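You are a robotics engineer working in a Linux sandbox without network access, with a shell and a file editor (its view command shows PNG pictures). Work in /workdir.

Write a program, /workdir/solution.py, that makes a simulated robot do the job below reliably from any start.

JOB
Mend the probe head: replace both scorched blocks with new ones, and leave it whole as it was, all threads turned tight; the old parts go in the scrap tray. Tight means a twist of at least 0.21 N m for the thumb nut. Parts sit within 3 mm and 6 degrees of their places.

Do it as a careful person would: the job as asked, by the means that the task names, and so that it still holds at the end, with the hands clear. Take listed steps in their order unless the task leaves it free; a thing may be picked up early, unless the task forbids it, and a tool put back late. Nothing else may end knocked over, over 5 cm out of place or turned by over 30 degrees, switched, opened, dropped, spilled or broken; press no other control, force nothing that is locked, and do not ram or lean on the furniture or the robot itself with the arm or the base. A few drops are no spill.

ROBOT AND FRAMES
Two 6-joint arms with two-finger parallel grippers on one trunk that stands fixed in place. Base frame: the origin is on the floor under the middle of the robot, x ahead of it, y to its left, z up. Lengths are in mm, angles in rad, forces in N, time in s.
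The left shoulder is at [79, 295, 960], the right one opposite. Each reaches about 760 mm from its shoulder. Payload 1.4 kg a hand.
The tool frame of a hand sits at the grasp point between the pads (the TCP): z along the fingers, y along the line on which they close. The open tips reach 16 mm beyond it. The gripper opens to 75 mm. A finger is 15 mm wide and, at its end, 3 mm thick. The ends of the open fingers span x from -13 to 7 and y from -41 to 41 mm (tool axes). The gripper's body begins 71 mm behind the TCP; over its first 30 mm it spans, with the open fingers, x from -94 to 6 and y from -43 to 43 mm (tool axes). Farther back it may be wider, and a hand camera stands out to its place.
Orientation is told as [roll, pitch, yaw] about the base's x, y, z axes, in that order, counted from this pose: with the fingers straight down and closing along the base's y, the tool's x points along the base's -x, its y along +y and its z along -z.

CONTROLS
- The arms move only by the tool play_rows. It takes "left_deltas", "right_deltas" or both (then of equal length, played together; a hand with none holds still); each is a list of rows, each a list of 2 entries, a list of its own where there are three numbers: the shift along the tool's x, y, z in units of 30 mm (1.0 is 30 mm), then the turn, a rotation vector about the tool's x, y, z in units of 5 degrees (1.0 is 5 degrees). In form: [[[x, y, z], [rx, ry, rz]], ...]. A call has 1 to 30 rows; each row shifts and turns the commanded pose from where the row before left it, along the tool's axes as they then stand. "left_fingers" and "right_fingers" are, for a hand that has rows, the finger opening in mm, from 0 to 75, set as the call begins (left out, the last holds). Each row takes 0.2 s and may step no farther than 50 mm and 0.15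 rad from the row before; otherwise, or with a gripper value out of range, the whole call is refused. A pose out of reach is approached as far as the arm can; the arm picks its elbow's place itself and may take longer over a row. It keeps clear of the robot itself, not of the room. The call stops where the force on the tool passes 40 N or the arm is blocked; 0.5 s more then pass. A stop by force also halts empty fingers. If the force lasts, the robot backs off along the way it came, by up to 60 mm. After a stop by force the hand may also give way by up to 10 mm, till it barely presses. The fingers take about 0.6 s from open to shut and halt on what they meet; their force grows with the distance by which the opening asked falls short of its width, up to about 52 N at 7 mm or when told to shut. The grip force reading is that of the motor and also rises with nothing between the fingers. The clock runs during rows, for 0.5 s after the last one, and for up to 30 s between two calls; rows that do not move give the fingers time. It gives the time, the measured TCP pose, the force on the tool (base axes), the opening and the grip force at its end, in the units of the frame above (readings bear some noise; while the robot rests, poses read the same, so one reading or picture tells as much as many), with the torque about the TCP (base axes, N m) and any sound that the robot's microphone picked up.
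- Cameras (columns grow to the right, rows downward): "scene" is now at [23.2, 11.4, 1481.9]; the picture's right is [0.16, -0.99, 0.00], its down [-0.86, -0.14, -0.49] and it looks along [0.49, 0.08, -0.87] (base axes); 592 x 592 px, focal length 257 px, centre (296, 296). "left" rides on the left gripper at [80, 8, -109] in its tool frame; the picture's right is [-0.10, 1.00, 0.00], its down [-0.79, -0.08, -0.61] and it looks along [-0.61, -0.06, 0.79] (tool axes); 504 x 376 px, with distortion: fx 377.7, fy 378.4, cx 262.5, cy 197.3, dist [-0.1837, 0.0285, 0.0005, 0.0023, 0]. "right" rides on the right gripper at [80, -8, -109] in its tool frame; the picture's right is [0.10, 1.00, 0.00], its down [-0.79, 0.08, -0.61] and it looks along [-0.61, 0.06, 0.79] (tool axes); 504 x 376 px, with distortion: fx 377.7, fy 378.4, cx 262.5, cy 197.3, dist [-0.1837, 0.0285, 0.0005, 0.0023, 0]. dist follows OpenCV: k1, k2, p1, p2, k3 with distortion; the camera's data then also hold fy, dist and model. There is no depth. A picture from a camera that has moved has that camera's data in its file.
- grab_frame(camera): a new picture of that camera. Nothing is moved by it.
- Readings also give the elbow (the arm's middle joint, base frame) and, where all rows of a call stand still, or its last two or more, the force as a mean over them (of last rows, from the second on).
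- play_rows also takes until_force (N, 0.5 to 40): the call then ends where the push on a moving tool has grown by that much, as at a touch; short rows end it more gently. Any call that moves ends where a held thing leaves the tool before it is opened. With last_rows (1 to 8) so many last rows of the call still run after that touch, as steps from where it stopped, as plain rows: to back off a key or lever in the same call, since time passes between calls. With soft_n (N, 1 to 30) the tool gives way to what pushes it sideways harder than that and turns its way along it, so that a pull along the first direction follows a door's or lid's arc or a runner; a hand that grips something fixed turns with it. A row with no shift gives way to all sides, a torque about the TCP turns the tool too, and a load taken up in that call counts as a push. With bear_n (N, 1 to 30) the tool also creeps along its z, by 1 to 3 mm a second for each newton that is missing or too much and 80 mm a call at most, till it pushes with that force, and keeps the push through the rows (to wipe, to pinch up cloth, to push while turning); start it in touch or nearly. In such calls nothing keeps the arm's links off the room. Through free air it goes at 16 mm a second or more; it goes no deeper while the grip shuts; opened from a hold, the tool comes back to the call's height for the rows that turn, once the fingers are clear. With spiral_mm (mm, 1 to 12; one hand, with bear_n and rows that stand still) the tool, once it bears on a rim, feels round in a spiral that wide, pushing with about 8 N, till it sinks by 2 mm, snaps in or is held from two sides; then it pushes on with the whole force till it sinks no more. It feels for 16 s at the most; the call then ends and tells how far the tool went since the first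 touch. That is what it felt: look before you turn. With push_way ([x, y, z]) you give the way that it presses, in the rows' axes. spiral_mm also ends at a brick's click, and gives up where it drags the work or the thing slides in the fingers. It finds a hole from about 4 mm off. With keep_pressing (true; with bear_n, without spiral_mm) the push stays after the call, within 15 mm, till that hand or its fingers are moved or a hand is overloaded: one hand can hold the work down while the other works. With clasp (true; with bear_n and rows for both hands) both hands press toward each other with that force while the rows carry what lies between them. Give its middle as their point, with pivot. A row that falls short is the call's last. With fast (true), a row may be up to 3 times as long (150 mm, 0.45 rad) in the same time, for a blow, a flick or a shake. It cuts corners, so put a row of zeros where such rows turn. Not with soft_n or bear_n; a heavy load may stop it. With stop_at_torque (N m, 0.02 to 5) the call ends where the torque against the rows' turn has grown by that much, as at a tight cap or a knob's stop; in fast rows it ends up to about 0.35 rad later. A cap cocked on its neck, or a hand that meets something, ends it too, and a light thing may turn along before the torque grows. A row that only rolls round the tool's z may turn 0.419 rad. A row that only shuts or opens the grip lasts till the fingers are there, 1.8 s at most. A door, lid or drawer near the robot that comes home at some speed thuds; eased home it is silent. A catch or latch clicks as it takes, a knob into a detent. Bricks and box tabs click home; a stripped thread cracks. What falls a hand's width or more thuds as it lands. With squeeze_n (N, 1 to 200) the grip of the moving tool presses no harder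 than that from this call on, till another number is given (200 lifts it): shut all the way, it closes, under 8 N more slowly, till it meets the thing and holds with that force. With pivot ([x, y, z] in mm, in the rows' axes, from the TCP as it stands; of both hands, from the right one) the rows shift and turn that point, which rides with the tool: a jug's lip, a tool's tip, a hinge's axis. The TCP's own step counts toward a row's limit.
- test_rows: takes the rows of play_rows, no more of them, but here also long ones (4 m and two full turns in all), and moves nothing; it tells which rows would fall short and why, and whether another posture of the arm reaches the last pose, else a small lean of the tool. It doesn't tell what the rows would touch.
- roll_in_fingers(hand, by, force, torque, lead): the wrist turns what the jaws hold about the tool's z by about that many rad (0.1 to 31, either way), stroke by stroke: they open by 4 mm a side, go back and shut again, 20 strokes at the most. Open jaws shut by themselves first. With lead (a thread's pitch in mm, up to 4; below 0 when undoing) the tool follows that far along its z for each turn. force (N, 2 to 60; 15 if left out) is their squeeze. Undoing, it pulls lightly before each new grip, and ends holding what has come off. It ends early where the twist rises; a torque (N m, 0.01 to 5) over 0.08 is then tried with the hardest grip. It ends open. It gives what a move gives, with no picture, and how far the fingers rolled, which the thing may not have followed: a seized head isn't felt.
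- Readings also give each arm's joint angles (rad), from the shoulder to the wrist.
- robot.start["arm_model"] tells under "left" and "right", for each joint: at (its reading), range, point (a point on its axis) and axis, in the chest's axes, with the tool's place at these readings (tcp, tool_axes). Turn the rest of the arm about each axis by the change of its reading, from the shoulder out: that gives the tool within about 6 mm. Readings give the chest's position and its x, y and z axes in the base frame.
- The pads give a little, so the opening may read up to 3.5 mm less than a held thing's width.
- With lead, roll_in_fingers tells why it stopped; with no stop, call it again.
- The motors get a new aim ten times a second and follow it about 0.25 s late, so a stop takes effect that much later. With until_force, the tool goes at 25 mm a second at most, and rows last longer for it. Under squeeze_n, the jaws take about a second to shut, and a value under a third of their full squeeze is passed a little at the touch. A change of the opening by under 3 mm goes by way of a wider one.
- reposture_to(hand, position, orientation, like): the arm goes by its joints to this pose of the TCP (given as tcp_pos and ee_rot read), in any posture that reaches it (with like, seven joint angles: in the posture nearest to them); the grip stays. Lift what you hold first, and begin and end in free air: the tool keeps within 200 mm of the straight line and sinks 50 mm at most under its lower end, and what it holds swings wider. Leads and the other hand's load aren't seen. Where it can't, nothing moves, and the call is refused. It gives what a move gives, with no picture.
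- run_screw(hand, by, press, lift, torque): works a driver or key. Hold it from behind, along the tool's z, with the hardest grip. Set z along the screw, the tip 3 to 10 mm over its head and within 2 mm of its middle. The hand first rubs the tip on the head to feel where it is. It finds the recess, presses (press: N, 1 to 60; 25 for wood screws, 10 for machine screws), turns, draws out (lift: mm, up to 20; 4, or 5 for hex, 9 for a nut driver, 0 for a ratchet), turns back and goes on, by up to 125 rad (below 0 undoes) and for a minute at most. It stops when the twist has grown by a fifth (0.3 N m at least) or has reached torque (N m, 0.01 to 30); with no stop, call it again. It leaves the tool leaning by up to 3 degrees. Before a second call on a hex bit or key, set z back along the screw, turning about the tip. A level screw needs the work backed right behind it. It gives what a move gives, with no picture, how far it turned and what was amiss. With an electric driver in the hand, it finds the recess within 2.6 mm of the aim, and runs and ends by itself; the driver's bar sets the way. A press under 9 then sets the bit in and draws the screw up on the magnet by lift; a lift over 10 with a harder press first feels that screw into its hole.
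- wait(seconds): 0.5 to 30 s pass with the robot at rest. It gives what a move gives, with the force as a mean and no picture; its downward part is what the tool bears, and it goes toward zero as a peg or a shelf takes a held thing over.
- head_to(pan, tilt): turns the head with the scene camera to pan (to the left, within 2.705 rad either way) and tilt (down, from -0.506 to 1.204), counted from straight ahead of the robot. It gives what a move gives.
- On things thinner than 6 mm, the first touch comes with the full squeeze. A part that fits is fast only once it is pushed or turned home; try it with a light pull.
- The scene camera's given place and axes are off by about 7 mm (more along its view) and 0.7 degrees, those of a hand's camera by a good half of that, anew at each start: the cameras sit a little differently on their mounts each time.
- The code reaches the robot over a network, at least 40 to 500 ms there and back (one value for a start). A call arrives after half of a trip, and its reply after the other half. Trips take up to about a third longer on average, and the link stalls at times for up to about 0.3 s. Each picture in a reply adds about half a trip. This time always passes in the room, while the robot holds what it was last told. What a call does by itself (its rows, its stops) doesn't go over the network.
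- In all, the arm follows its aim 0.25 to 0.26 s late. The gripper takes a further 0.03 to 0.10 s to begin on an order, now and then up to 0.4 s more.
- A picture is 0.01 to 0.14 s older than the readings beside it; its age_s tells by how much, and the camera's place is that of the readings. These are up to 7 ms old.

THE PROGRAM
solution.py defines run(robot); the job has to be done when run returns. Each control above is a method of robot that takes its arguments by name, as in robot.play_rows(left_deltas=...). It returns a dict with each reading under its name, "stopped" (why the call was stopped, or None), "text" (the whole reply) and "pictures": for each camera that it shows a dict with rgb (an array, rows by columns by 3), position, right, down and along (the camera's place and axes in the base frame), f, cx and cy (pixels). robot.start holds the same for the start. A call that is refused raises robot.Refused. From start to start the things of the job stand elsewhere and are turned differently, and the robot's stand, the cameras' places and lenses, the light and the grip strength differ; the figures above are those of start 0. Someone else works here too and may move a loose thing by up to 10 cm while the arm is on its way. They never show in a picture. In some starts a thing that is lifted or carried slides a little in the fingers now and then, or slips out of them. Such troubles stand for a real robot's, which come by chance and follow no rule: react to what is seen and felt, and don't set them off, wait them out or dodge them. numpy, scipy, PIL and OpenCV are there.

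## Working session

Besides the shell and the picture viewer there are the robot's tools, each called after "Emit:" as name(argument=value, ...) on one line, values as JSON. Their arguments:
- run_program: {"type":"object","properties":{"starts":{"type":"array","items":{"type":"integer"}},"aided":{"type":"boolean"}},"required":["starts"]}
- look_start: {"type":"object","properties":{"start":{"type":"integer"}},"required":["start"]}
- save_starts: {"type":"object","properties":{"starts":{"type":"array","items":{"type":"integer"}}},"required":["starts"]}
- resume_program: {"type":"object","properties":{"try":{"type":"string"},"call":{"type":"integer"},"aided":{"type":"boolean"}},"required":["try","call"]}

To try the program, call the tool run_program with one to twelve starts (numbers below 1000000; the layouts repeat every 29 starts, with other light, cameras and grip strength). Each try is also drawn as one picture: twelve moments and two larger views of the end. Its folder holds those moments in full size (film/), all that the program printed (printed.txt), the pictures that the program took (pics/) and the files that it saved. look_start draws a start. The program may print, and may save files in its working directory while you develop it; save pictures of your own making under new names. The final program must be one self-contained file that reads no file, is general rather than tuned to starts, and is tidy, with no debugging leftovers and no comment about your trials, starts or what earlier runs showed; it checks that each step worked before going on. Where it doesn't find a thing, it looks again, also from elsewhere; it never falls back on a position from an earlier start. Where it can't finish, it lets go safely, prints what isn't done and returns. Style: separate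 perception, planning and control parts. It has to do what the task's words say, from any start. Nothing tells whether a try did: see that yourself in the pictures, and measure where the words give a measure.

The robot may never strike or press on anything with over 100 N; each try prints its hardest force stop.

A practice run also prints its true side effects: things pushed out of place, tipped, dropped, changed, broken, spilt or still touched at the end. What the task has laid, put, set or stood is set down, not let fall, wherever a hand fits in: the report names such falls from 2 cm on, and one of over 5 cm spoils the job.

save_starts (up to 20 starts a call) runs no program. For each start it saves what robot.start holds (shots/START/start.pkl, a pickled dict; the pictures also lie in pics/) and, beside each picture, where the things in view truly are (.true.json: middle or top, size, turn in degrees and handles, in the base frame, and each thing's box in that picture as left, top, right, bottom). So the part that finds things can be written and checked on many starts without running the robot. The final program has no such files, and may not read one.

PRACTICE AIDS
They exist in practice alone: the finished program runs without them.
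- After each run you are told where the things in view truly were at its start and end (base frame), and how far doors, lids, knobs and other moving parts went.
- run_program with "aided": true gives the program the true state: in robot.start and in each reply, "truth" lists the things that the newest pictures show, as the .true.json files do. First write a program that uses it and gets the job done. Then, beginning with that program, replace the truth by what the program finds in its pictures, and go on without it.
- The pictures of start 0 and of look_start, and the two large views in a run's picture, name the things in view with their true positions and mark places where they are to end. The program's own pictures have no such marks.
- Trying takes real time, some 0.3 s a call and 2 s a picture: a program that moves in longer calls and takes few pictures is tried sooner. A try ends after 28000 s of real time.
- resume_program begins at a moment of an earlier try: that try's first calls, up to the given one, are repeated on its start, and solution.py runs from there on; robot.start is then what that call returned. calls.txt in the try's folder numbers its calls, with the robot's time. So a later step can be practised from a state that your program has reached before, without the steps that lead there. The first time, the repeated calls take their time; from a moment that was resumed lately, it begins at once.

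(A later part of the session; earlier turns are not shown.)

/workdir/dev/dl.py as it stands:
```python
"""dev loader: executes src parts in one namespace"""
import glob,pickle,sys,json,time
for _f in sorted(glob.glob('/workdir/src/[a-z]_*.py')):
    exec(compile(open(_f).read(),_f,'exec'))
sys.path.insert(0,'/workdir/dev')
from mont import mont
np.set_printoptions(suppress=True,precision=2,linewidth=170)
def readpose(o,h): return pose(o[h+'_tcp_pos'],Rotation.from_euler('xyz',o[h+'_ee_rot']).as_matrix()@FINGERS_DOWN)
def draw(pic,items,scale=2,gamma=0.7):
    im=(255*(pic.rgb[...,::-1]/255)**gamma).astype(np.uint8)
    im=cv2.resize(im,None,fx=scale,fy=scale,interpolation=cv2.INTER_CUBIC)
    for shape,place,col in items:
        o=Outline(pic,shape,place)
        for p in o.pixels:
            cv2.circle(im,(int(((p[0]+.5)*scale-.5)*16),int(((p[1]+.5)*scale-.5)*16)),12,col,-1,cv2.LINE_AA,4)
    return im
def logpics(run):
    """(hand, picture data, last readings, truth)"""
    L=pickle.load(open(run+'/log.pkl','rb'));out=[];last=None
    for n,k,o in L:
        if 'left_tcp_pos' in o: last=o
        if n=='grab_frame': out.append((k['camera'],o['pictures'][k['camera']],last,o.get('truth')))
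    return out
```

```bash
cd /workdir; cat src/l_job.py dev/tail.py dev/build.py dev/vw.py; cat dev/tv
```

```text
# =============================================================================
# The job
# =============================================================================

TRIES_PER_STEP = 5


class Job(Fitter):
    """Works out from the state of the parts which step comes next, and takes it."""

    def __init__(self, robot):
        super().__init__(robot)
        self.plate, self.blocks_known = None, False

    def take_stock(self):
        self.survey()
        scene = self.scene

        def fitted(name, kind, x, height):
            scene.parts.append(Part(name, kind, scene.seat(x, height), scene.seat(x, height)))
            return scene.parts[-1]

        for end, x in zip(("left", "right"), STUD_X):
            fitted(f"{end} thumb nut", "nut", x, NUT_SEAT)
        for number, x in enumerate(SOCKET_X, 1):
            fitted(f"block from socket {number}", "new", x, BLOCK_SEAT).secure = False
        self.plate = fitted("guard plate", "plate", 0, PLATE_SEAT)
        grip = best_hop(self.models, scene, self.plate, scene.bench_spots(self.plate))
        if grip:
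            scene.kept_free = Shape().add(Shape().box(PLATE_SIZE[0] + 20, PLATE_SIZE[1] + 50, 0, 10), grip.target)

    def remove_plate(self):
        self.scene.kept_free = Shape()
        arm = self.pick(self.plate, partial(self.scene.bench_spots, self.plate))
        if arm is None:
            raise Trouble("no hand can take the guard plate")
        self.set_aside(arm)

    def sort_blocks(self):
        """Tells the scorched blocks in the open head from the sound ones."""
        scene, kinds = self.scene, {}
        blocks = scene.those("new", "fitted")
        for _, view in self.views_of(scene.head[:3, 3] + UP * 30, 210, 4):
            for block in blocks if view.fixed else ():
                kinds[block] = kind_of_block(view, block.seat, scene.obstacles(block)) or kinds.get(block)
            if Counter(kinds.values()) == {"old": 2, "new": len(blocks) - 2}:
                for block in blocks:
                    block.kind, block.secure = kinds[block], True
                self.blocks_known = True
                return
        raise Trouble("the two scorched blocks can't be told from the others")

    def find_spares(self):
        scene = self.scene
        for _, view in self.views_round(scene.trays["green"][:3, 3]):
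            self.see_tray("green", view)
            for fit in self.unknown_parts("new", view):
                if scene.tray_at(fit.place[:3, 3]) == "green" or fit.support > 0.6:
                    number = len(scene.those("new")) - 1
                    scene.parts.append(Part(f"spare block {number}", "new", scene.standing(fit.place)))
            if len(scene.those("new", "loose")) >= len(scene.empty_sockets()):
                return
        raise Trouble("not enough spare blocks are to be found")

    def fit_spare(self, spare):
        self.fit(spare, [seat @ upright([0, 0, 0], yaw) for seat in self.scene.empty_sockets() for yaw in (0, math.pi)])

    def is_mended(self):
        return self.blocks_known and len(self.scene.those("new", "fitted")) == len(SOCKET_X)

    def steps(self):
        """The steps that can be taken now, by name, the most pressing first."""
        if self.plate is None:
            yield "find the probe head and the trays", self.take_stock
            return
        scene, plate = self.scene, self.plate
        for arm in self.arms.values():
            if arm.load:
                yield f"set the {arm.load.name} down", partial(self.set_aside, arm)
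                return
        for part in scene.parts:
            if part.state == "lost":
                yield f"find the {part.name}", partial(self.search, part)
        for block in scene.those("old", "fitted", "loose"):
            yield f"scrap the {block.name}", partial(self.scrap, block)
        if self.is_mended():
            if plate.state == "loose":
                yield "put the guard plate back", partial(self.fit, plate, [plate.seat])
            for nut in scene.those("nut", "fitted", "loose"):
                if plate.state == "fitted" and not nut.secure:
                    yield f"screw the {nut.name} on tight", partial(self.screw_on, nut)
        elif plate.state == "fitted":
            for nut in scene.those("nut", "fitted"):
                yield f"unscrew the {nut.name}", partial(self.unscrew, nut)
            if not scene.those("nut", "fitted"):
                yield "take the guard plate off", self.remove_plate
        elif not self.blocks_known:
            yield "find the scorched blocks", self.sort_blocks
        elif scene.empty_sockets():
            if len(scene.those("new", "loose", "lost")) < len(scene.empty_sockets()):
                yield "find the spare blocks", self.find_spares
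            for spare in sorted(scene.those("new", "loose"), key=lambda part: np.linalg.norm(part.place[:2, 3])):
                yield f"fit the {spare.name}", partial(self.fit_spare, spare)

    def not_done(self):
        if self.plate is None:
            return ["the whole job"]
        scene = self.scene
        checks = {"the scorched blocks replaced": self.is_mended(),
                  "the old blocks in the scrap tray": len(scene.those("old", "scrapped")) == 2,
                  "the guard plate in its seat": self.plate.state == "fitted"}
        checks.update({f"the {nut.name} tight": nut.secure for nut in scene.those("nut")})
        return [name for name, done in checks.items() if not done]

    def attempt(self, name, action):
        """Takes a step, and gets the hands clear if it goes wrong. Tells whether it worked."""
        try:
            action()
            return True
        except Trouble as trouble:
            print(f"Could not {name}: {trouble}.")
        for arm in self.arms.values():
            if self.plate and not arm.parked:
                try:
                    self.come_clear(arm)
                except Trouble as trouble:
                    print(f"Could not get the {arm.side} hand clear: {trouble}.")
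        return False

    def lay_down(self, arm):
        """The last resort for a load with no free spot: lowers it where it is until it rests, and lets go."""
        self.sink(arm, limit=80)
        self.let_go(arm, "lost", arm.load_place())

    def work(self):
        taken = Counter()
        while True:
            name, action = next(((name, action) for name, action in self.steps() if taken[name] < TRIES_PER_STEP),
                                (None, None))
            if name is None:
                break
            taken[name] += 1
            self.attempt(name, action)
        for arm in self.arms.values():
            if arm.load:
                self.attempt(f"lay the {arm.load.name} down", partial(self.lay_down, arm))
            if self.plate:
                self.attempt(f"park the {arm.side} arm", partial(self.park, arm))
        missing = self.not_done()
        print("Not done: " + "; ".join(missing) + "." if missing else "The probe head is mended.")


def run(robot):
    Job(robot).work()


# ---- dev tracing (not part of the final program) ----
import pickle,traceback,time
np.set_printoptions(suppress=True,precision=2,linewidth=220)
class Rec:
    def __init__(s,r,offset=0): s.r=r;s.start=r.start;s.Refused=r.Refused;s.log=[('start',{},r.start)];s.offset=offset;s.notes={}
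    def n(s): return s.offset+len(s.log)-1
    def __getattr__(s,n):
        def f(**k):
            o=getattr(s.r,n)(**k);s.log.append((n,k,o if n=='grab_frame' else {**o,'pictures':{}}));return o
        return f
    def save(s): pickle.dump(s.log,open('log.pkl','wb'));pickle.dump(s.notes,open('notes.pkl','wb'));TR.flush()
TR=open('trace.txt','w')
def tr(*a): print(*a,file=TR)
def caller():
    skip=('<lambda>','<genexpr>','play','glide','follow','look','work','attempt','run','caller','<module>','go','_play','_look')
    names=[f.name for f in traceback.extract_stack()[::-1] if f.filename==caller.__code__.co_filename and f.name not in skip]
    return '<'.join(names[:4])
_play=Arm.play
def play(a,commands,fingers=None,**k):
    r=_play(a,commands,fingers,**k);o=a.link.readings;lag=a.lag();W=a.where()
    J=a.link.robot.job;H=inverse(J.scene.head) if J.scene else np.eye(4)
    ld='' if not a.load else 'load %s'%(H@W@a.hold)[:3,3].round(1)
    tr(f'[{a.link.robot.n()}] t={o["clock"]:.0f} {a.side[0]} {caller()} n={len(commands)}',f'f={fingers:.0f}' if fingers is not None else '','tcp',(H@W)[:3,3].round(1),'lag',lag[:3].round(1),(lag[3:]/DEG).round(1),'F',np.round(o[a.side+'_ft_force']),'Tz',round(o[a.side+'_torque'][2],2),'w',a.opening(),ld,(r or '')[:40])
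    return r
Arm.play=play
_look=Looker.look
def look(J,arm,without=None,free=True):
    before=arm.where();v=_look(J,arm,without,free);R=J.link.robot;d=difference(v.tool,before)
    tr(f'[{R.n()}] LOOK {arm.side[0]} {caller()} fixed={v.fixed}',d[:3].round(1),(d[3:]/DEG).round(2),'tilt',round(math.acos(min(1,-v.tool[2,2]))/DEG))
    R.notes[R.n()]=dict(side=arm.side,camera=v.camera,tool=v.tool,fixed=v.fixed,tic=arm.tool_in_camera,opening=arm.opening(),load=arm.load and arm.load.kind,hold=arm.hold,head=J.scene.head,parts=[(p.name,p.kind,p.state,p.place.copy(),p.secure,p.seat) for p in J.scene.parts],trays=dict(J.scene.trays),leaflet=J.scene.leaflet,i=len(R.log)-1,caller=caller(),without=without and without.name)
    return v
Looker.look=look
_held=fit_held
def fit_held(view,form,hold):
    h=_held(view,form,hold);d=None if h is None else difference(h,hold)
    tr('      hold',d if d is None else (d[:3].round(1),(d[3:]/DEG).round(1)));return h
_rise=nut_rise
def nut_rise(view,seat,expected):
    r=_rise(view,seat,expected);tr('      rise',r and round(r,1),'reckoned',round(expected,1));return r
_see=Looker.see_part
def see_part(J,arm,part,view):
    before=part.place;z=arm.height();r=_see(J,arm,part,view);d=difference(part.place,before)
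    tr('      see',part.name,r,d[:3].round(1),round(d[5]/DEG,1),'dz',round(arm.height()-z,1));return r
Looker.see_part=see_part
def keep(J,name):
    R=J.link.robot;J.link.robot=None;rd=J.link.readings;J.link.readings={k:v for k,v in rd.items() if k not in('pictures',)}
    pickle.dump((J,R.n()),open(f'ck_{R.n()}.pkl','wb'));J.link.robot=R;J.link.readings=rd
    tr('STEP',name,'from call',R.n(),'t',rd['clock']);TR.flush()
_attempt=Job.attempt
def attempt(J,name,action):
    keep(J,name)
    def traced():
        try: action()
        except Trouble as t: tr('TROUBLE',t);raise
    return _attempt(J,name,traced)
Job.attempt=attempt
import sys as _sys,types as _types
_m=_types.ModuleType('devsol');_sys.modules['devsol']=_m
for _k,_v in list(globals().items()):
    if isinstance(_v,type) and _v.__module__==Job.__module__ and _v is not Job: _v.__module__='devsol';setattr(_m,_k,_v)
Job.__module__='devsol';_m.Job=Job
def begin(robot,ck=None):
    if ck is None:
        R=Rec(robot);J=Job(R)
    else:
        J,n=pickle.load(open(ck,'rb'));R=Rec(robot,n);J.link.robot=R
        for p in J.scene.parts if J.scene else (): p.place=np.array(p.place)
    R.job=J
    return R,J
def run(robot):
    R,J=begin(robot,CK)
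    try: J.work()
    finally: R.save()
"""build.py [final | dev [checkpoint] [extra.py]]"""
import glob,sys
s='\n\n'.join(open(f).read() for f in sorted(glob.glob('/workdir/src/[a-z]_*.py')))
if sys.argv[1]=='dev':
    ck=[a for a in sys.argv[2:] if a.endswith('.pkl')]
    s+=open('/workdir/dev/tail.py').read()+f'CK={("/workdir/"+ck[0] if ck else None)!r}\n'
    for a in sys.argv[2:]:
        if a.endswith('.py'): s+=open(a).read()
open('/workdir/solution.py','w').write(s)
"""rebuild views of a run from its notes"""
from dl import *
_C={}
def load(run):
    if run not in _C:
        _C.clear();d=run if run.startswith('/') else f'/workdir/runs/{run}'
        _C[run]=(pickle.load(open(d+'/log.pkl','rb')),pickle.load(open(d+'/notes.pkl','rb')))
    return _C[run]
def view(run,n):
    L,N=load(run);k=N[n];o=L[k['i']][2];pic=Picture(o['pictures'][k['side']]);hide_fingers(pic,k['side'],k['opening'],k['tic'])
    v=View(pic,k['camera'],k['tool'],k['fixed']);S=Scene(k['head']);S.trays=dict(k['trays']);S.leaflet=k['leaflet']
    for name,kind,state,place,secure,seat in k['parts']:
        p=Part(name,kind,place,seat);p.state=state;p.secure=secure;S.parts.append(p)
    k['truth']=o.get('truth')
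    return v,S,k
def crop(v,items,centre,half=60,scale=4,text='',gamma=.65,mask=False):
    pic=v.picture;c=v.pixels(np.array([centre]))[0][0];x0,y0=(np.rint(c)-half).astype(int)
    im=(255*(np.clip(pic.rgb[...,::-1],0,255)/255)**gamma).astype(np.uint8)
    if mask: im[pic.hidden]=im[pic.hidden]//2+np.uint8([60,0,60])
    im=cv2.warpAffine(im,np.array([[scale,0,(.5-x0)*scale-.5],[0,scale,(.5-y0)*scale-.5]],float),(2*half*scale,)*2,flags=cv2.INTER_CUBIC)
    for shape,place,col in items:
        for p in Outline(pic,shape,inverse(v.camera)@place).pixels:
            cv2.circle(im,(int(((p[0]-x0+.5)*scale-.5)*16),int(((p[1]-y0+.5)*scale-.5)*16)),18,col,-1,cv2.LINE_AA,4)
    cv2.putText(im,text,(4,14),0,.5,(255,255,255),1,cv2.LINE_AA)
    return im
def sheet(ims,cols,name='a'):
    ims=list(ims)+[ims[0]*0]*(-len(ims)%cols)
    cv2.imwrite(f'/workdir/v/{name}.png',np.vstack([np.hstack(ims[i:i+cols]) for i in range(0,len(ims),cols)]))
#!/bin/bash
# tv run from to : compact trace
sed -n "$2,$3p" /workdir/runs/$1/trace.txt | sed -E 's/\[ +/[/g; s/ +\]/]/g; s/ +/ /g; s/nudge<//; s/<traced//; s/ t=[0-9]+//; s/\. /  /g; s/\.\]/]/g; s/ +/ /g; s/^(\[[0-9]+\] [lr] [a-z_]+(<[a-z_]+)?)[a-z_<]*/\1/; s/ n=[0-9]+//; s/-0([] ])/0\1/g'
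```

```bash
cd /workdir; ls runs | tail -8; grep -n "STEP\|TROUBLE" runs/016_start0/trace.txt; dev/tv 016_start0 447 600 | cut -c1-200
```

```text
013_start23
013_start8
014_start0
015_start0
016_start0
016_start14
016_start16
016_start2
1:STEP find the probe head and the trays from call 0 t 0.0
4:STEP unscrew the left thumb nut from call 5 t 9.1
67:STEP unscrew the right thumb nut from call 69 t 142.6
135:STEP take the guard plate off from call 138 t 301.5
154:STEP find the scorched blocks from call 157 t 324.8
157:STEP scrap the block from socket 1 from call 160 t 328.5
177:STEP scrap the block from socket 3 from call 180 t 358.9
194:STEP find the spare blocks from call 197 t 382.7
198:STEP fit the spare block 2 from call 201 t 392.2
261:STEP fit the spare block 1 from call 264 t 458.4
315:STEP put the guard plate back from call 318 t 524.9
360:STEP screw the left thumb nut on tight from call 363 t 568.2
447:STEP screw the right thumb nut on tight from call 449 t 711.8
664:STEP park the left arm from call 665 t 1043.2
665:STEP park the right arm from call 665 t 1043.2
STEP screw the right thumb nut on tight from call 449 t 711.8
[450] l park<travel tcp [-406.3 26.7 270.1] lag [3.9 3.8 -0.1] [0 0.1 -1.2] F [1 1 0] Tz 0.05 w 41.1 
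[451] r travel<pick f=40 tcp [80.8 -128 57.9] lag [-0.3 1.1 1.4] [0.1 -0.4 -0.4] F [0 1 1] Tz 0.04 w 41.1 
[453] LOOK r make_sure_of<pick<fetch<put_on fixed=True [0.7 -0.2 0.1] [0 -0.17 -0.29] tilt 25
 see right thumb nut True [0.5 -0.7 0] -0.0 dz -0.6
[454] r move<take f=40 tcp [84.1 -124.7 36.2] lag [1.2 -1.2 0] [-0.1 -0.2 0.1] F [0 0 1] Tz 0.03 w 41.1 
[455] r settle<take tcp [86 -124.1 35.9] lag [0.5 -1.2 0.2] [-0.1 -0.1 0] F [0 1 0] Tz 0.0 w 41.1 
[456] r take<pick tcp [86.4 -124 23] lag [0.2 -1.2 0.2] [-0.1 0.2 -0.1] F [1 0 1] Tz -0.02 w 41.1 
[457] r set_fingers<take f=0 tcp [86.8 -124.9 23] lag [0.5 -0.2 0.3] [-0.1 0.2 -0.1] F [-1 0 2] Tz -0.02 w 27.0 
[458] r take<pick tcp [86 -125.5 38] lag [1.5 -0.2 3.4] [0.1 0 -0.1] F [0 1 -2] Tz 0.02 w 27.0 load [89.9 -123.4 15.1] 
[459] r travel<align tcp [98.6 -1.4 87.7] lag [-1 -0.1 0.2] [0.2 0.4 -0.1] F [-6 -2 -1] Tz 0.03 w 27.0 load [94.9 0.9 64.7] 
[461] LOOK r look_with_load<align<put_on<screw_on fixed=True [1 -0.5 0.4] [-0.51 0.42 -0.09] tilt 25
 hold (array([0.5, 0 , 0]), array([0.2, 0.4, -0.1]))
[462] r settle<align tcp [97.3 -4.7 84] lag [1.4 1.3 4.2] [0.6 -0.1 -0.1] F [5 2 -1] Tz 0.0 w 27.0 load [93.7 -3 60.9] 
[463] r settle<align tcp [97.5 1 90.5] lag [-0.8 -1 1] [0.5 0.4 0] F [-5 -2 -1] Tz 0.01 w 27.0 load [94 3.2 67.3] 
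[464] r align<put_on tcp [97.9 -2 77.7] lag [1.2 1.4 1.7] [0.4 -0.2 0.1] F [-1 -1 2] Tz 0.0 w 27.0 load [94.1 -0.1 54.5] 
[466] LOOK r look_with_load<align<put_on<screw_on fixed=True [-0.7 1.6 0.2] [-0.06 0.11 0.15] tilt 26
 hold (array([0 , 0 , -0.1]), array([0.1, 0 , -0.1]))
[467] r settle<align tcp [96.8 -1.6 77.5] lag [1.2 0.3 0.8] [0.2 -0.2 0.2] F [1 0 2] Tz 0.0 w 27.0 load [93.1 0.3 54.4] 
[468] r settle<align tcp [96 -1.3 77.9] lag [1.9 -1.2 0] [0.1 -0.3 0.1] F [1 2 1] Tz -0.04 w 27.0 load [92.3 0.6 54.8] 
[469] r settle<align tcp [97.2 -1.3 77.8] lag [1.7 -1.7 -0.6] [-0.1 -0.3 0] F [2 2 2] Tz -0.05 w 27.0 load [93.5 0.6 54.7] 
[470] r settle<align tcp [97.3 -1.6 77.6] lag [1.8 -2 -1.2] [-0.5 -0.2 -0.1] F [4 1 5] Tz -0.01 w 27.0 load [93.6 0.4 54.6] 
[471] r settle<align tcp [97.1 -1.6 77.4] lag [2 -2.6 -1.4] [-0.7 -0.1 -0.1] F [-5 -2 0] Tz 0.0 w 27.0 load [93.4 0.4 54.3] 
[472] r settle<align tcp [97.8 -1.4 77.5] lag [1.4 -2.8 -1.6] [-0.5 -0.2 -0.2] F [-4 -1 0] Tz -0.01 w 27.0 load [94.2 0.4 54.4] 
[474] LOOK r look_with_load<align<put_on<screw_on fixed=True [0.2 0.2 0.5] [0.01 -0.05 -0.01] tilt 25
 hold (array([0.1, 0 , -0.1]), array([0.1, 0.1, 0]))
[475] r settle<align tcp [97.7 -1 77.8] lag [0.5 -2.8 -2] [-0.4 -0.1 -0.3] F [4 1 7] Tz -0.03 w 27.0 load [94.2 0.8 54.8] 
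[476] r settle<align tcp [98.3 -1.4 78] lag [-0.3 -2.4 -2.9] [-0.5 -0.1 -0.2] F [1 1 4] Tz -0.04 w 27.0 load [94.8 0.5 55] 
[477] r settle<align tcp [97.9 -1.5 77.7] lag [-0.7 -2.4 -3.5] [-0.7 0.1 -0.2] F [3 2 7] Tz 0.02 w 27.0 load [94.4 0.4 54.7] 
[478] r settle<align tcp [97 -1.2 77.5] lag [-0.7 -3.2 -3.9] [-0.7 0.3 -0.3] F [4 2 7] Tz -0.02 w 27.0 load [93.5 0.7 54.5] 
[479] r settle<align tcp [97.2 -1.2 77] lag [-0.9 -3.7 -3.8] [-0.8 0.1 -0.2] F [-5 -2 4] Tz 0.03 w 27.0 load [93.7 0.5 54] 
[480] r settle<align tcp [97.5 -1.5 77.2] lag [-1.1 -3.8 -4.1] [-0.9 0.2 0] F [4 1 7] Tz -0.04 w 27.0 load [94 0.4 54.2] 
[482] LOOK r look_with_load<align<put_on<screw_on fixed=True [0.4 -0.2 0.6] [0.11 -0.07 -0.04] tilt 26
 hold (array([0.1, -0.1, -0.1]), array([0.1, 0 , 0]))
[483] r settle<align tcp [97.1 -1 77.6] lag [-0.9 -4.2 -4.3] [-1.2 0.3 0.1] F [4 0 8] Tz -0.02 w 27.0 load [93.7 0.9 54.7] 
[484] r settle<align tcp [97.6 -0.9 77.6] lag [-1.7 -4.5 -4.8] [-1.3 0.4 0.3] F [4 2 8] Tz -0.01 w 27.0 load [94.2 0.9 54.7] 
[485] r settle<align tcp [97.3 -1.2 77.2] lag [-1.9 -4.9 -5] [-1.4 0.5 0.1] F [-3 -1 5] Tz 0.0 w 27.0 load [93.9 0.6 54.2] 
[486] r settle<align tcp [98.1 -1.4 77.5] lag [-2.6 -4.6 -5.5] [-1.6 0.5 -0.1] F [-5 -2 6] Tz -0.03 w 27.0 load [94.6 0.3 54.6] 
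[487] r settle<align tcp [97.1 -1.3 77.4] lag [-2.7 -5.1 -5.9] [-1.6 0.6 -0.4] F [-2 -1 6] Tz 0.02 w 27.0 load [93.7 0.5 54.4] 
[488] r settle<align tcp [96.9 -1.3 77.4] lag [-2.6 -5.8 -6.4] [-1.6 0.7 -0.5] F [3 2 9] Tz 0.01 w 27.0 load [93.5 0.5 54.5] 
[489] r sink<put_on tcp [96.4 -1.4 76.5] lag [-2.2 -6.1 -9] [-1.6 0.8 -0.4] F [3 2 12] Tz 0.01 w 27.0 load [93.1 0.4 53.6] 
[490] r sink<put_on tcp [96 -1.2 75.9] lag [-2 -6.5 -10.9] [-1.6 0.7 -0.4] F [2 0 16] Tz 0.03 w 27.0 load [92.7 0.5 53] 
[491] r circle_round<put_on tcp [96 -1.4 75.6] lag [-1.9 -6.4 -10.6] [-1.5 0.8 0] F [-4 -2 12] Tz 0.0 w 27.0 load [92.8 0.4 52.6] 
[492] r swing<put_on tcp [94.4 2.9 75.7] lag [-5.1 0.9 -6.9] [0.7 1.8 -0.3] F [1 0 7] Tz 0.03 w 27.0 load [98.9 3.4 52.9] 
[493] r comes_up<put_on tcp [91 0.5 81] lag [-1.1 0.2 -0.5] [0.5 0.6 -0.2] F [-5 -3 0] Tz 0.01 w 27.0 load [95.1 0.8 58.1] 
[494] r comes_up<put_on tcp [90.8 -0.2 85.4] lag [-0.5 0.6 1.6] [0.5 0.5 -0.2] F [1 1 -1] Tz 0.0 w 27.0 load [94.9 0 62.6] 
[495] r travel<align tcp [96.9 -3.9 81.8] lag [1.9 1.1 6.3] [0.6 -0.3 0.2] F [5 2 -1] Tz -0.04 w 27.0 load [93.6 -2.4 58.9] 
[497] LOOK r look_with_load<align<put_on<screw_on fixed=True [-1.2 0 -2.1] [-0.14 0.11 0.1] tilt 25
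 hold (array([0 , 0 , 0.3]), array([0.1, 0 , 0]))
[498] r settle<align tcp [96.8 -1.9 80.6] lag [1.8 0.4 1.6] [0.6 -0.1 0] F [-4 -2 0] Tz -0.03 w 27.0 load [93.4 -0.2 57.5] 
[499] r settle<align tcp [97.5 -1.6 77.1] lag [1.7 0.3 2] [0.4 -0.1 0] F [5 2 1] Tz 0.02 w 27.0 load [93.9 0.3 53.9] 
[501] LOOK r look_with_load<align<put_on<screw_on fixed=True [0.1 0.1 0.7] [0.22 0 -0.06] tilt 26
 hold (array([0.1, 0 , -0.1]), array([0 , 0.1, 0]))
[502] r sink<put_on tcp [96.6 -1.5 77.1] lag [2.4 -0.6 -1.2] [-0.2 -0.2 0] F [0 0 4] Tz 0.01 w 27.0 load [93 0.5 54] 
[503] r sink<put_on tcp [96.6 -1.5 76.8] lag [2.4 -0.6 -3.4] [-0.2 -0.2 0] F [3 0 6] Tz 0.05 w 27.0 load [93 0.5 53.7] 
[504] r circle_round<put_on tcp [96.5 -1.2 76.7] lag [2.3 -0.8 -3.3] [-0.3 -0.3 0.2] F [-5 -4 3] Tz -0.03 w 27.0 load [92.8 0.7 53.7] 
[505] r swing<put_on tcp [94.2 3.3 75.8] lag [-5.2 0.6 -6.8] [0.6 1.8 -0.4] F [-1 -3 5] Tz 0.06 w 27.0 load [98.7 3.8 52.8] 
[506] r comes_up<put_on tcp [91.2 -0.1 79.2] lag [-0.8 0.8 1.4] [0.4 0.4 -0.3] F [2 1 0] Tz 0.01 w 27.0 load [95.3 0.1 56.2] 
[507] r comes_up<put_on tcp [91.4 -0.1 86.4] lag [-1 1 0.8] [0.4 0.3 -0.2] F [-2 -1 -1] Tz 0.03 w 27.0 load [95.4 0.1 63.3] 
[508] r travel<align tcp [97.2 -3.4 84.6] lag [1.3 0.9 3.6] [0.4 -0.1 0.1] F [3 2 -1] Tz 0.01 w 27.0 load [93.9 -1.8 61.4] 
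[510] LOOK r look_with_load<align<put_on<screw_on fixed=True [-0.3 0.3 -0.4] [-0.04 0.06 -0.03] tilt 26
 hold (array([0 , 0 , 0.3]), array([0 , 0.1, 0]))
[511] r settle<align tcp [98 1.1 86.9] lag [-1.6 -1.1 0.2] [0.5 0.6 0.2] F [-1 0 0] Tz -0.01 w 27.0 load [94.7 3.1 63.6] 
[512] r settle<align tcp [98.1 -2.4 83.8] lag [-1.3 -0.1 1.2] [0.5 0.3 0] F [-4 -1 -1] Tz 0.0 w 27.0 load [94.4 -0.7 60.5] 
[513] r align<put_on tcp [96.9 -3.9 77.7] lag [0.6 0.1 1.9] [0.6 -0.1 0.1] F [-5 -1 0] Tz 0.04 w 27.0 load [93.2 -2.3 54.4] 
[514] r settle<align tcp [97.2 -2.6 78] lag [1.3 0.4 1.1] [0.4 0 -0.1] F [5 1 2] Tz -0.02 w 27.0 load [93.6 -0.8 54.6] 
[515] r settle<align tcp [97.2 -2.3 77.4] lag [1.8 0.4 1] [0.2 0 -0.2] F [-5 -2 0] Tz 0.01 w 27.0 load [93.5 -0.4 54.1] 
[516] r settle<align tcp [98.3 -0.3 78] lag [0.2 -0.2 0.2] [-0.2 0.3 -0.4] F [-5 -2 -1] Tz 0.01 w 27.0 load [94.7 1.7 54.7] 
[517] r settle<align tcp [98.3 -0.1 77.9] lag [-1.5 -0.9 -0.3] [-0.2 0.4 -0.1] F [1 1 0] Tz 0.01 w 27.0 load [94.8 1.8 54.6] 
[518] r settle<align tcp [98.6 -1.7 73.9] lag [-2 -0.2 3.3] [-0.1 0.5 0.1] F [6 3 0] Tz 0.01 w 27.0 load [95.1 0.2 50.6] 
[519] r settle<align tcp [97.7 -1.6 75.9] lag [-2.2 -0.4 4.4] [0.2 0.5 -0.3] F [-1 -1 -1] Tz -0.01 w 27.0 load [94.1 0.1 52.6] 
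[521] LOOK r look_with_load<align<put_on<screw_on fixed=True [0.9 -1.6 -0.4] [0 -0.02 -0.14] tilt 26
 hold (array([0.4, 0 , -0.3]), array([-0.1, 0.6, 0.1]))
[522] r settle<align tcp [98.4 -2.9 77.4] lag [-1.6 1.2 3.4] [0.6 0.5 -0.1] F [5 2 -1] Tz 0.02 w 27.0 load [95.3 -1.3 54.1] 
[523] r settle<align tcp [97.4 -1.3 80.3] lag [-2 0.7 0.3] [0.4 0.7 0] F [-2 -2 0] Tz 0.01 w 27.0 load [94.1 0.6 57.1] 
[524] r settle<align tcp [96.3 -2.3 77.4] lag [-0.8 0.3 0.6] [0.5 0.5 0] F [2 1 1] Tz -0.02 w 27.0 load [92.9 -0.6 54.2] 
[525] r settle<align tcp [97.5 0.2 78.9] lag [-2.4 -0.9 -1.3] [0.3 0.7 0.1] F [1 1 -1] Tz 0.0 w 27.0 load [94.1 2.1 55.7] 
[526] r settle<align tcp [97.7 -1.6 76.9] lag [-2.6 -0.6 -0.7] [0 0.7 0.1] F [5 2 4] Tz -0.04 w 27.0 load [94.3 0.3 53.7] 
[527] r settle<align tcp [96.7 -2.5 76.9] lag [-1.5 -0.5 -0.3] [-0.1 0.6 -0.1] F [-6 -3 0] Tz -0.01 w 27.0 load [93.3 -0.8 53.7] 
[529] LOOK r look_with_load<align<put_on<screw_on fixed=True [0.3 0.2 1.1] [0.07 0.03 -0.13] tilt 27
 hold (array([-0., 0., 0]), array([-0.1, 0.1, 0]))
[530] r settle<align tcp [96.8 -2.1 78.2] lag [-0.6 -0.5 -1.1] [-0.2 0.3 -0.1] F [5 1 2] Tz 0.03 w 27.0 load [93.4 -0.3 55] 
[531] r settle<align tcp [98.1 -2.6 77.2] lag [-0.6 0.7 -0.9] [-0.2 0 -0.1] F [-7 -1 2] Tz 0.01 w 27.0 load [94.7 -0.9 54] 
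[532] r settle<align tcp [96.3 -2.1 77.5] lag [0.3 0 -1.1] [-0.2 -0.3 -0.4] F [-4 -3 1] Tz 0.01 w 27.0 load [92.9 -0.4 54.3] 
[533] r settle<align tcp [96.5 -2.2 77.5] lag [1.1 -0.3 -1.5] [-0.3 -0.5 -0.1] F [-3 -2 3] Tz 0.01 w 27.0 load [93 -0.4 54.3] 
[534] r settle<align tcp [96.8 -1.2 77.5] lag [1 -1.1 -1.7] [-0.2 -0.6 0] F [-5 -3 0] Tz 0.03 w 27.0 load [93.4 0.6 54.3] 
[535] r settle<align tcp [98.6 -1.6 77.5] lag [0 -0.2 -1.9] [-0.2 -0.5 0.2] F [-4 -1 3] Tz 0.0 w 27.0 load [95.2 0.2 54.2] 
[537] LOOK r look_with_load<align<put_on<screw_on fixed=True [-0.7 1.1 0.4] [0.08 0.05 0.08] tilt 27
 hold (array([-0.2, 0 , 0.3]), array([-0.1, -0.1, 0]))
[538] r settle<align tcp [96.2 -1.2 77.7] lag [0.5 -1.6 -1.9] [-0.3 -0.6 0.2] F [-5 -2 2] Tz -0.04 w 27.0 load [92.5 0.7 54.3] 
[539] r settle<align tcp [97.4 -1.3 77.4] lag [0.2 -2 -1.8] [-0.4 -0.7 0.1] F [-4 -1 1] Tz -0.01 w 27.0 load [93.7 0.6 54] 
[540] r settle<align tcp [97.5 -1.4 77.8] lag [0 -2.4 -2.3] [-0.7 -0.3 0.2] F [4 2 4] Tz 0.0 w 27.0 load [93.9 0.7 54.4] 
[541] r settle<align tcp [96.8 -1.5 77.3] lag [0.3 -3.2 -2.2] [-0.8 -0.2 -0.1] F [-4 -1 0] Tz 0.01 w 27.0 load [93.2 0.4 54] 
[542] r settle<align tcp [97.4 -1.6 77.4] lag [0.2 -3.5 -2.2] [-0.7 -0.2 -0.1] F [-5 -1 1] Tz 0.0 w 27.0 load [93.8 0.3 54] 
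[543] r settle<align tcp [98.4 -1.6 78] lag [-0.6 -3.1 -2.8] [-0.7 0 -0.1] F [4 2 3] Tz -0.04 w 27.0 load [94.9 0.4 54.7] 
[544] r sink<put_on tcp [97.2 -1.6 76.5] lag [0.3 -4 -4.9] [-0.9 -0.2 -0.3] F [3 1 9] Tz -0.01 w 27.0 load [93.5 0.4 53.1] 
[545] r sink<put_on tcp [97 -1.7 76.1] lag [0.5 -4 -7.1] [-1.1 0 -0.2] F [1 1 10] Tz -0.02 w 27.0 load [93.3 0.4 52.8] 
[546] r circle_round<put_on tcp [97.9 -1.8 76] lag [-0.1 -3.3 -7] [-1.1 -0.1 0.1] F [-4 -2 9] Tz -0.01 w 27.0 load [94.3 0.3 52.7] 
[547] r swing<put_on tcp [94.4 3.2 75.5] lag [-5.5 0.9 -6.2] [0.8 1.5 -0.4] F [-3 -3 6] Tz 0.05 w 27.0 load [99.1 3.7 52.3] 
[548] r comes_up<put_on tcp [90 1.2 80.6] lag [-1 -0.8 -0.3] [0.4 0.4 -0.3] F [-4 -3 0] Tz -0.01 w 27.0 load [94.3 1.4 57.3] 
[549] r comes_up<put_on tcp [89.9 1 85.5] lag [-0.9 -0.7 1.3] [0.4 0.3 -0.3] F [-3 -2 0] Tz 0.03 w 27.0 load [94.2 1.2 62.2] 
[550] r travel<align tcp [97.3 -3.4 88.4] lag [1.3 0.8 0.1] [0.4 -0.2 0.3] F [1 0 1] Tz -0.01 w 27.0 load [93.7 -1.6 65] 
[552] LOOK r look_with_load<align<put_on<screw_on fixed=True [-0.3 0.1 -0.6] [-0.08 0.06 0.09] tilt 26
 hold (array([-0.6, 0.1, 1.1]), array([0 , -0.2, 0]))
[553] r settle<align tcp [97.5 -1.7 87.9] lag [1.1 -0.4 -0.2] [0.4 0 0.1] F [-4 -1 0] Tz -0.02 w 27.0 load [93.1 0.6 63.7] 
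[554] r align<put_on tcp [97.2 -2.2 79.3] lag [1.8 -0.4 -0.3] [0.4 -0.1 0.1] F [1 2 0] Tz -0.04 w 27.0 load [92.7 0.1 55.1] 
[555] r settle<align tcp [97.9 -2.1 78.7] lag [2 -0.9 -0.7] [0.5 0 -0.1] F [-3 -1 0] Tz 0.0 w 27.0 load [93.4 0.2 54.5] 
[556] r settle<align tcp [98.2 -1.7 77.4] lag [1.7 -1.5 0.1] [0 -0.2 -0.1] F [-4 -1 -1] Tz -0.02 w 27.0 load [93.5 0.8 53.3] 
[557] r settle<align tcp [99.3 -0.5 78.4] lag [-0.1 -2.2 -0.3] [-0.1 0.2 0] F [-4 -2 -1] Tz -0.01 w 27.0 load [94.8 2 54.2] 
[558] r settle<align tcp [99.2 -2.6 77.3] lag [-0.2 -1.3 0.7] [-0.2 0.2 0.1] F [3 2 0] Tz 0.0 w 27.0 load [94.7 -0.3 53.2] 
[559] r settle<align tcp [98.3 -2.9 78] lag [0.4 -1.2 0.7] [-0.2 0.1 -0.1] F [-2 -2 -2] Tz 0.01 w 27.0 load [93.7 -0.6 53.9] 
[560] r settle<align tcp [99 -1.1 79.3] lag [-0.9 -1.6 -0.5] [-0.3 0.2 -0.3] F [-4 -1 -1] Tz -0.03 w 27.0 load [94.5 1.2 55.1] 
[562] LOOK r look_with_load<align<put_on<screw_on fixed=True [0.6 -0.6 0.6] [0.05 -0.1 -0.2] tilt 27
 hold (array([0.2, 0 , -0.2]), array([-0.1, 0.1, 0]))
[563] r settle<align tcp [98.4 -1.7 75] lag [-0.9 -1.6 2.9] [-0.3 0.5 -0.3] F [5 3 -4] Tz 0.03 w 27.0 load [94.1 0.6 50.9] 
[564] r settle<align tcp [99.2 -1.8 80.4] lag [-1.8 -1.2 0.3] [-0.3 0.6 -0.2] F [-5 -2 0] Tz 0.02 w 27.0 load [95 0.5 56.3] 
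[565] r settle<align tcp [98.4 -3.7 79] lag [-0.7 -0.2 -0.3] [0 0.3 -0.3] F [1 0 -1] Tz -0.01 w 27.0 load [94 -1.6 54.9] 
[566] r settle<align tcp [97.5 -3.3 78.4] lag [0.6 -0.2 -0.5] [0.3 0.1 -0.4] F [-3 -2 -1] Tz 0.0 w 27.0 load [93.1 -1.3 54.3] 
[567] r settle<align tcp [98.9 -1.9 75.6] lag [-0.2 0 1.8] [0.3 0.2 -0.2] F [3 2 -1] Tz 0.02 w 27.0 load [94.6 0.3 51.6] 
[568] r settle<align tcp [98.9 -2 75.8] lag [-0.6 0.2 3.8] [0.4 0.2 -0.1] F [1 1 -2] Tz -0.01 w 27.0 load [94.6 0.2 51.8] 
[570] LOOK r look_with_load<align<put_on<screw_on fixed=True [0.2 -0.4 -1.2] [-0.05 0.04 0.03] tilt 26
 hold (array([0.4, 0 , -0.3]), array([-0.1, 0.3, 0.1]))
[571] r settle<align tcp [98.8 -2.4 76.7] lag [-0.7 0.9 4.2] [0.4 0.5 0] F [6 3 -1] Tz -0.01 w 27.0 load [94.9 -0.2 52.7] 
[572] r settle<align tcp [98.7 -1.1 81.2] lag [-2 0.6 0.7] [0.5 0.8 0] F [-5 -2 0] Tz 0.01 w 27.0 load [94.9 1.1 57.3] 
[573] r settle<align tcp [96.9 -3.2 77.6] lag [-0.3 0.5 1.6] [0.5 0.3 0] F [4 2 2] Tz 0.0 w 27.0 load [92.8 -1.2 53.8] 
[574] r settle<align tcp [97.4 -2.5 77.9] lag [0.3 0.4 1.5] [0.5 0.1 0] F [4 2 -2] Tz -0.03 w 27.0 load [93.3 -0.5 54] 
[575] r settle<align tcp [97.1 -2.8 77.4] lag [1.3 0.2 2] [0.4 -0.1 0] F [4 2 0] Tz 0.0 w 27.0 load [93 -0.7 53.5] 
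[576] r settle<align tcp [98.1 -2.1 77.8] lag [1.1 0.3 2] [0.3 -0.2 0.1] F [5 1 0] Tz -0.01 w 27.0 load [94.1 0 53.9] 
[578] LOOK r look_with_load<align<put_on<screw_on fixed=True [-0.2 0.4 0.2] [0.03 0.05 0.02] tilt 27
 hold (array([0., 0., 0]), array([-0.1, 0 , 0.1]))
[579] r sink<put_on tcp [97.2 -2.1 77] lag [1.2 0 -0.6] [0.1 -0.2 0.1] F [4 2 4] Tz 0.0 w 27.0 load [93.1 0.1 53.1] 
[580] r sink<put_on tcp [97.4 -1.9 76.3] lag [1 0 -2.4] [0.1 -0.3 0.1] F [-5 -2 2] Tz -0.01 w 27.0 load [93.2 0.2 52.5] 
[581] r circle_round<put_on tcp [98.4 1.1 77.2] lag [-1.8 -1.4 -3.6] [-0.2 0.7 0.1] F [2 1 4] Tz 0.02 w 27.0 load [94.4 3.5 53.4] 
[582] r swing<put_on tcp [93.5 2.5 76.2] lag [-4.6 1.1 -6.5] [0.4 1.6 -0.3] F [-4 -4 4] Tz 0.03 w 27.0 load [98.6 3 52.5] 
[583] r comes_up<put_on tcp [90.7 2.1 82.4] lag [-2.5 -0.6 -1.5] [-0.1 0.5 -0.4] F [-4 -3 -1] Tz 0.0 w 26.6 load [95.3 2.5 58.6] 
[584] r comes_up<put_on tcp [89.9 0.1 85.1] lag [-0.5 0.3 2.5] [0.1 0.1 -0.4] F [3 2 -1] Tz 0.0 w 26.6 load [94.5 0.3 61.2] 
[585] r travel<align tcp [96.6 -4.5 84.1] lag [2.7 0.6 4.9] [0.5 -0.4 0.3] F [1 0 -1] Tz -0.03 w 26.6 load [92.7 -2.6 60.2] 
[587] LOOK r look_with_load<align<put_on<screw_on fixed=True [0 0.3 0] [-0.02 0 0.06] tilt 26
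 hold (array([0.1, 0 , 0.2]), array([0 , 0.1, 0]))
[588] r settle<align tcp [99.1 -0.4 88.3] lag [-0.2 -0.1 -0.4] [0.2 0.1 0.1] F [-1 0 0] Tz 0.0 w 26.6 load [95.1 1.8 64.2] 
[589] r settle<align tcp [97.7 -3.7 82.3] lag [1.4 0.8 2] [0.3 0 0] F [6 2 -1] Tz 0.0 w 26.6 load [93.6 -1.7 58.2] 
[590] r align<put_on tcp [97.2 -3.7 78.9] lag [1.8 0.4 2.1] [0.2 0.1 0] F [4 1 -1] Tz 0.0 w 26.6 load [93.2 -1.6 54.9] 
[591] r settle<align tcp [99 0.8 81.7] lag [-1.1 -1 -1.6] [-0.1 0.7 -0.2] F [-5 -3 -2] Tz -0.03 w 26.6 load [95 3.2 57.6] 
[592] r settle<align tcp [98.4 -2.2 76.2] lag [-1 -0.6 0.8] [-0.1 0.5 -0.3] F [6 2 -1] Tz 0.01 w 26.6 load [94.3 -0.1 52.1] 
[593] r settle<align tcp [98.4 -2.4 76.1] lag [-1 -0.2 2.6] [-0.1 0.4 -0.4] F [3 0 -1] Tz 0.01 w 26.6 load [94.3 -0.3 52] 
[594] r settle<align tcp [98.2 -2.5 77.6] lag [-0.9 0.1 3] [0 0.2 -0.5] F [-1 0 -1] Tz -0.01 w 26.6 load [94.1 -0.5 53.5] 
[595] r settle<align tcp [97.4 -3 78.4] lag [0.2 0.3 2.6] [0 -0.1 -0.3] F [-1 0 -1] Tz 0.03 w 26.6 load [93.3 -1 54.3] 
[596] r settle<align tcp [97.4 -3.4 78.6] lag [1.4 0.8 2.1] [0.1 -0.3 -0.1] F [4 2 -2] Tz -0.01 w 26.6 load [93.4 -1.3 54.6] 
[598] LOOK r look_with_load<align<put_on<screw_on fixed=True [0.4 -0.5 0] [0.08 -0.1 -0.05] tilt 27
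 hold (array([0., 0., 0]), array([-0., -0., 0]))
[599] r settle<align tcp [98.6 0 80.7] lag [-1 -0.6 -1.2] [-0.3 0.3 -0.1] F [-6 -3 0] Tz -0.03 w 26.6 load [94.7 2.4 56.7] 
[600] r settle<align tcp [97.8 -1.8 77.7] lag [-0.9 -0.9 -0.4] [-0.4 0.3 -0.1] F [-5 -3 -1] Tz 0.02 w 26.6 load [93.7 0.4 53.7] 
[602] LOOK r look_with_load<align<put_on<screw_on fixed=True [0.9 -0.5 1.5] [0.05 -0.16 -0.13] tilt 27
 hold (array([-0.3, 0 , 0.4]), array([0 , -0.1, 0]))
```

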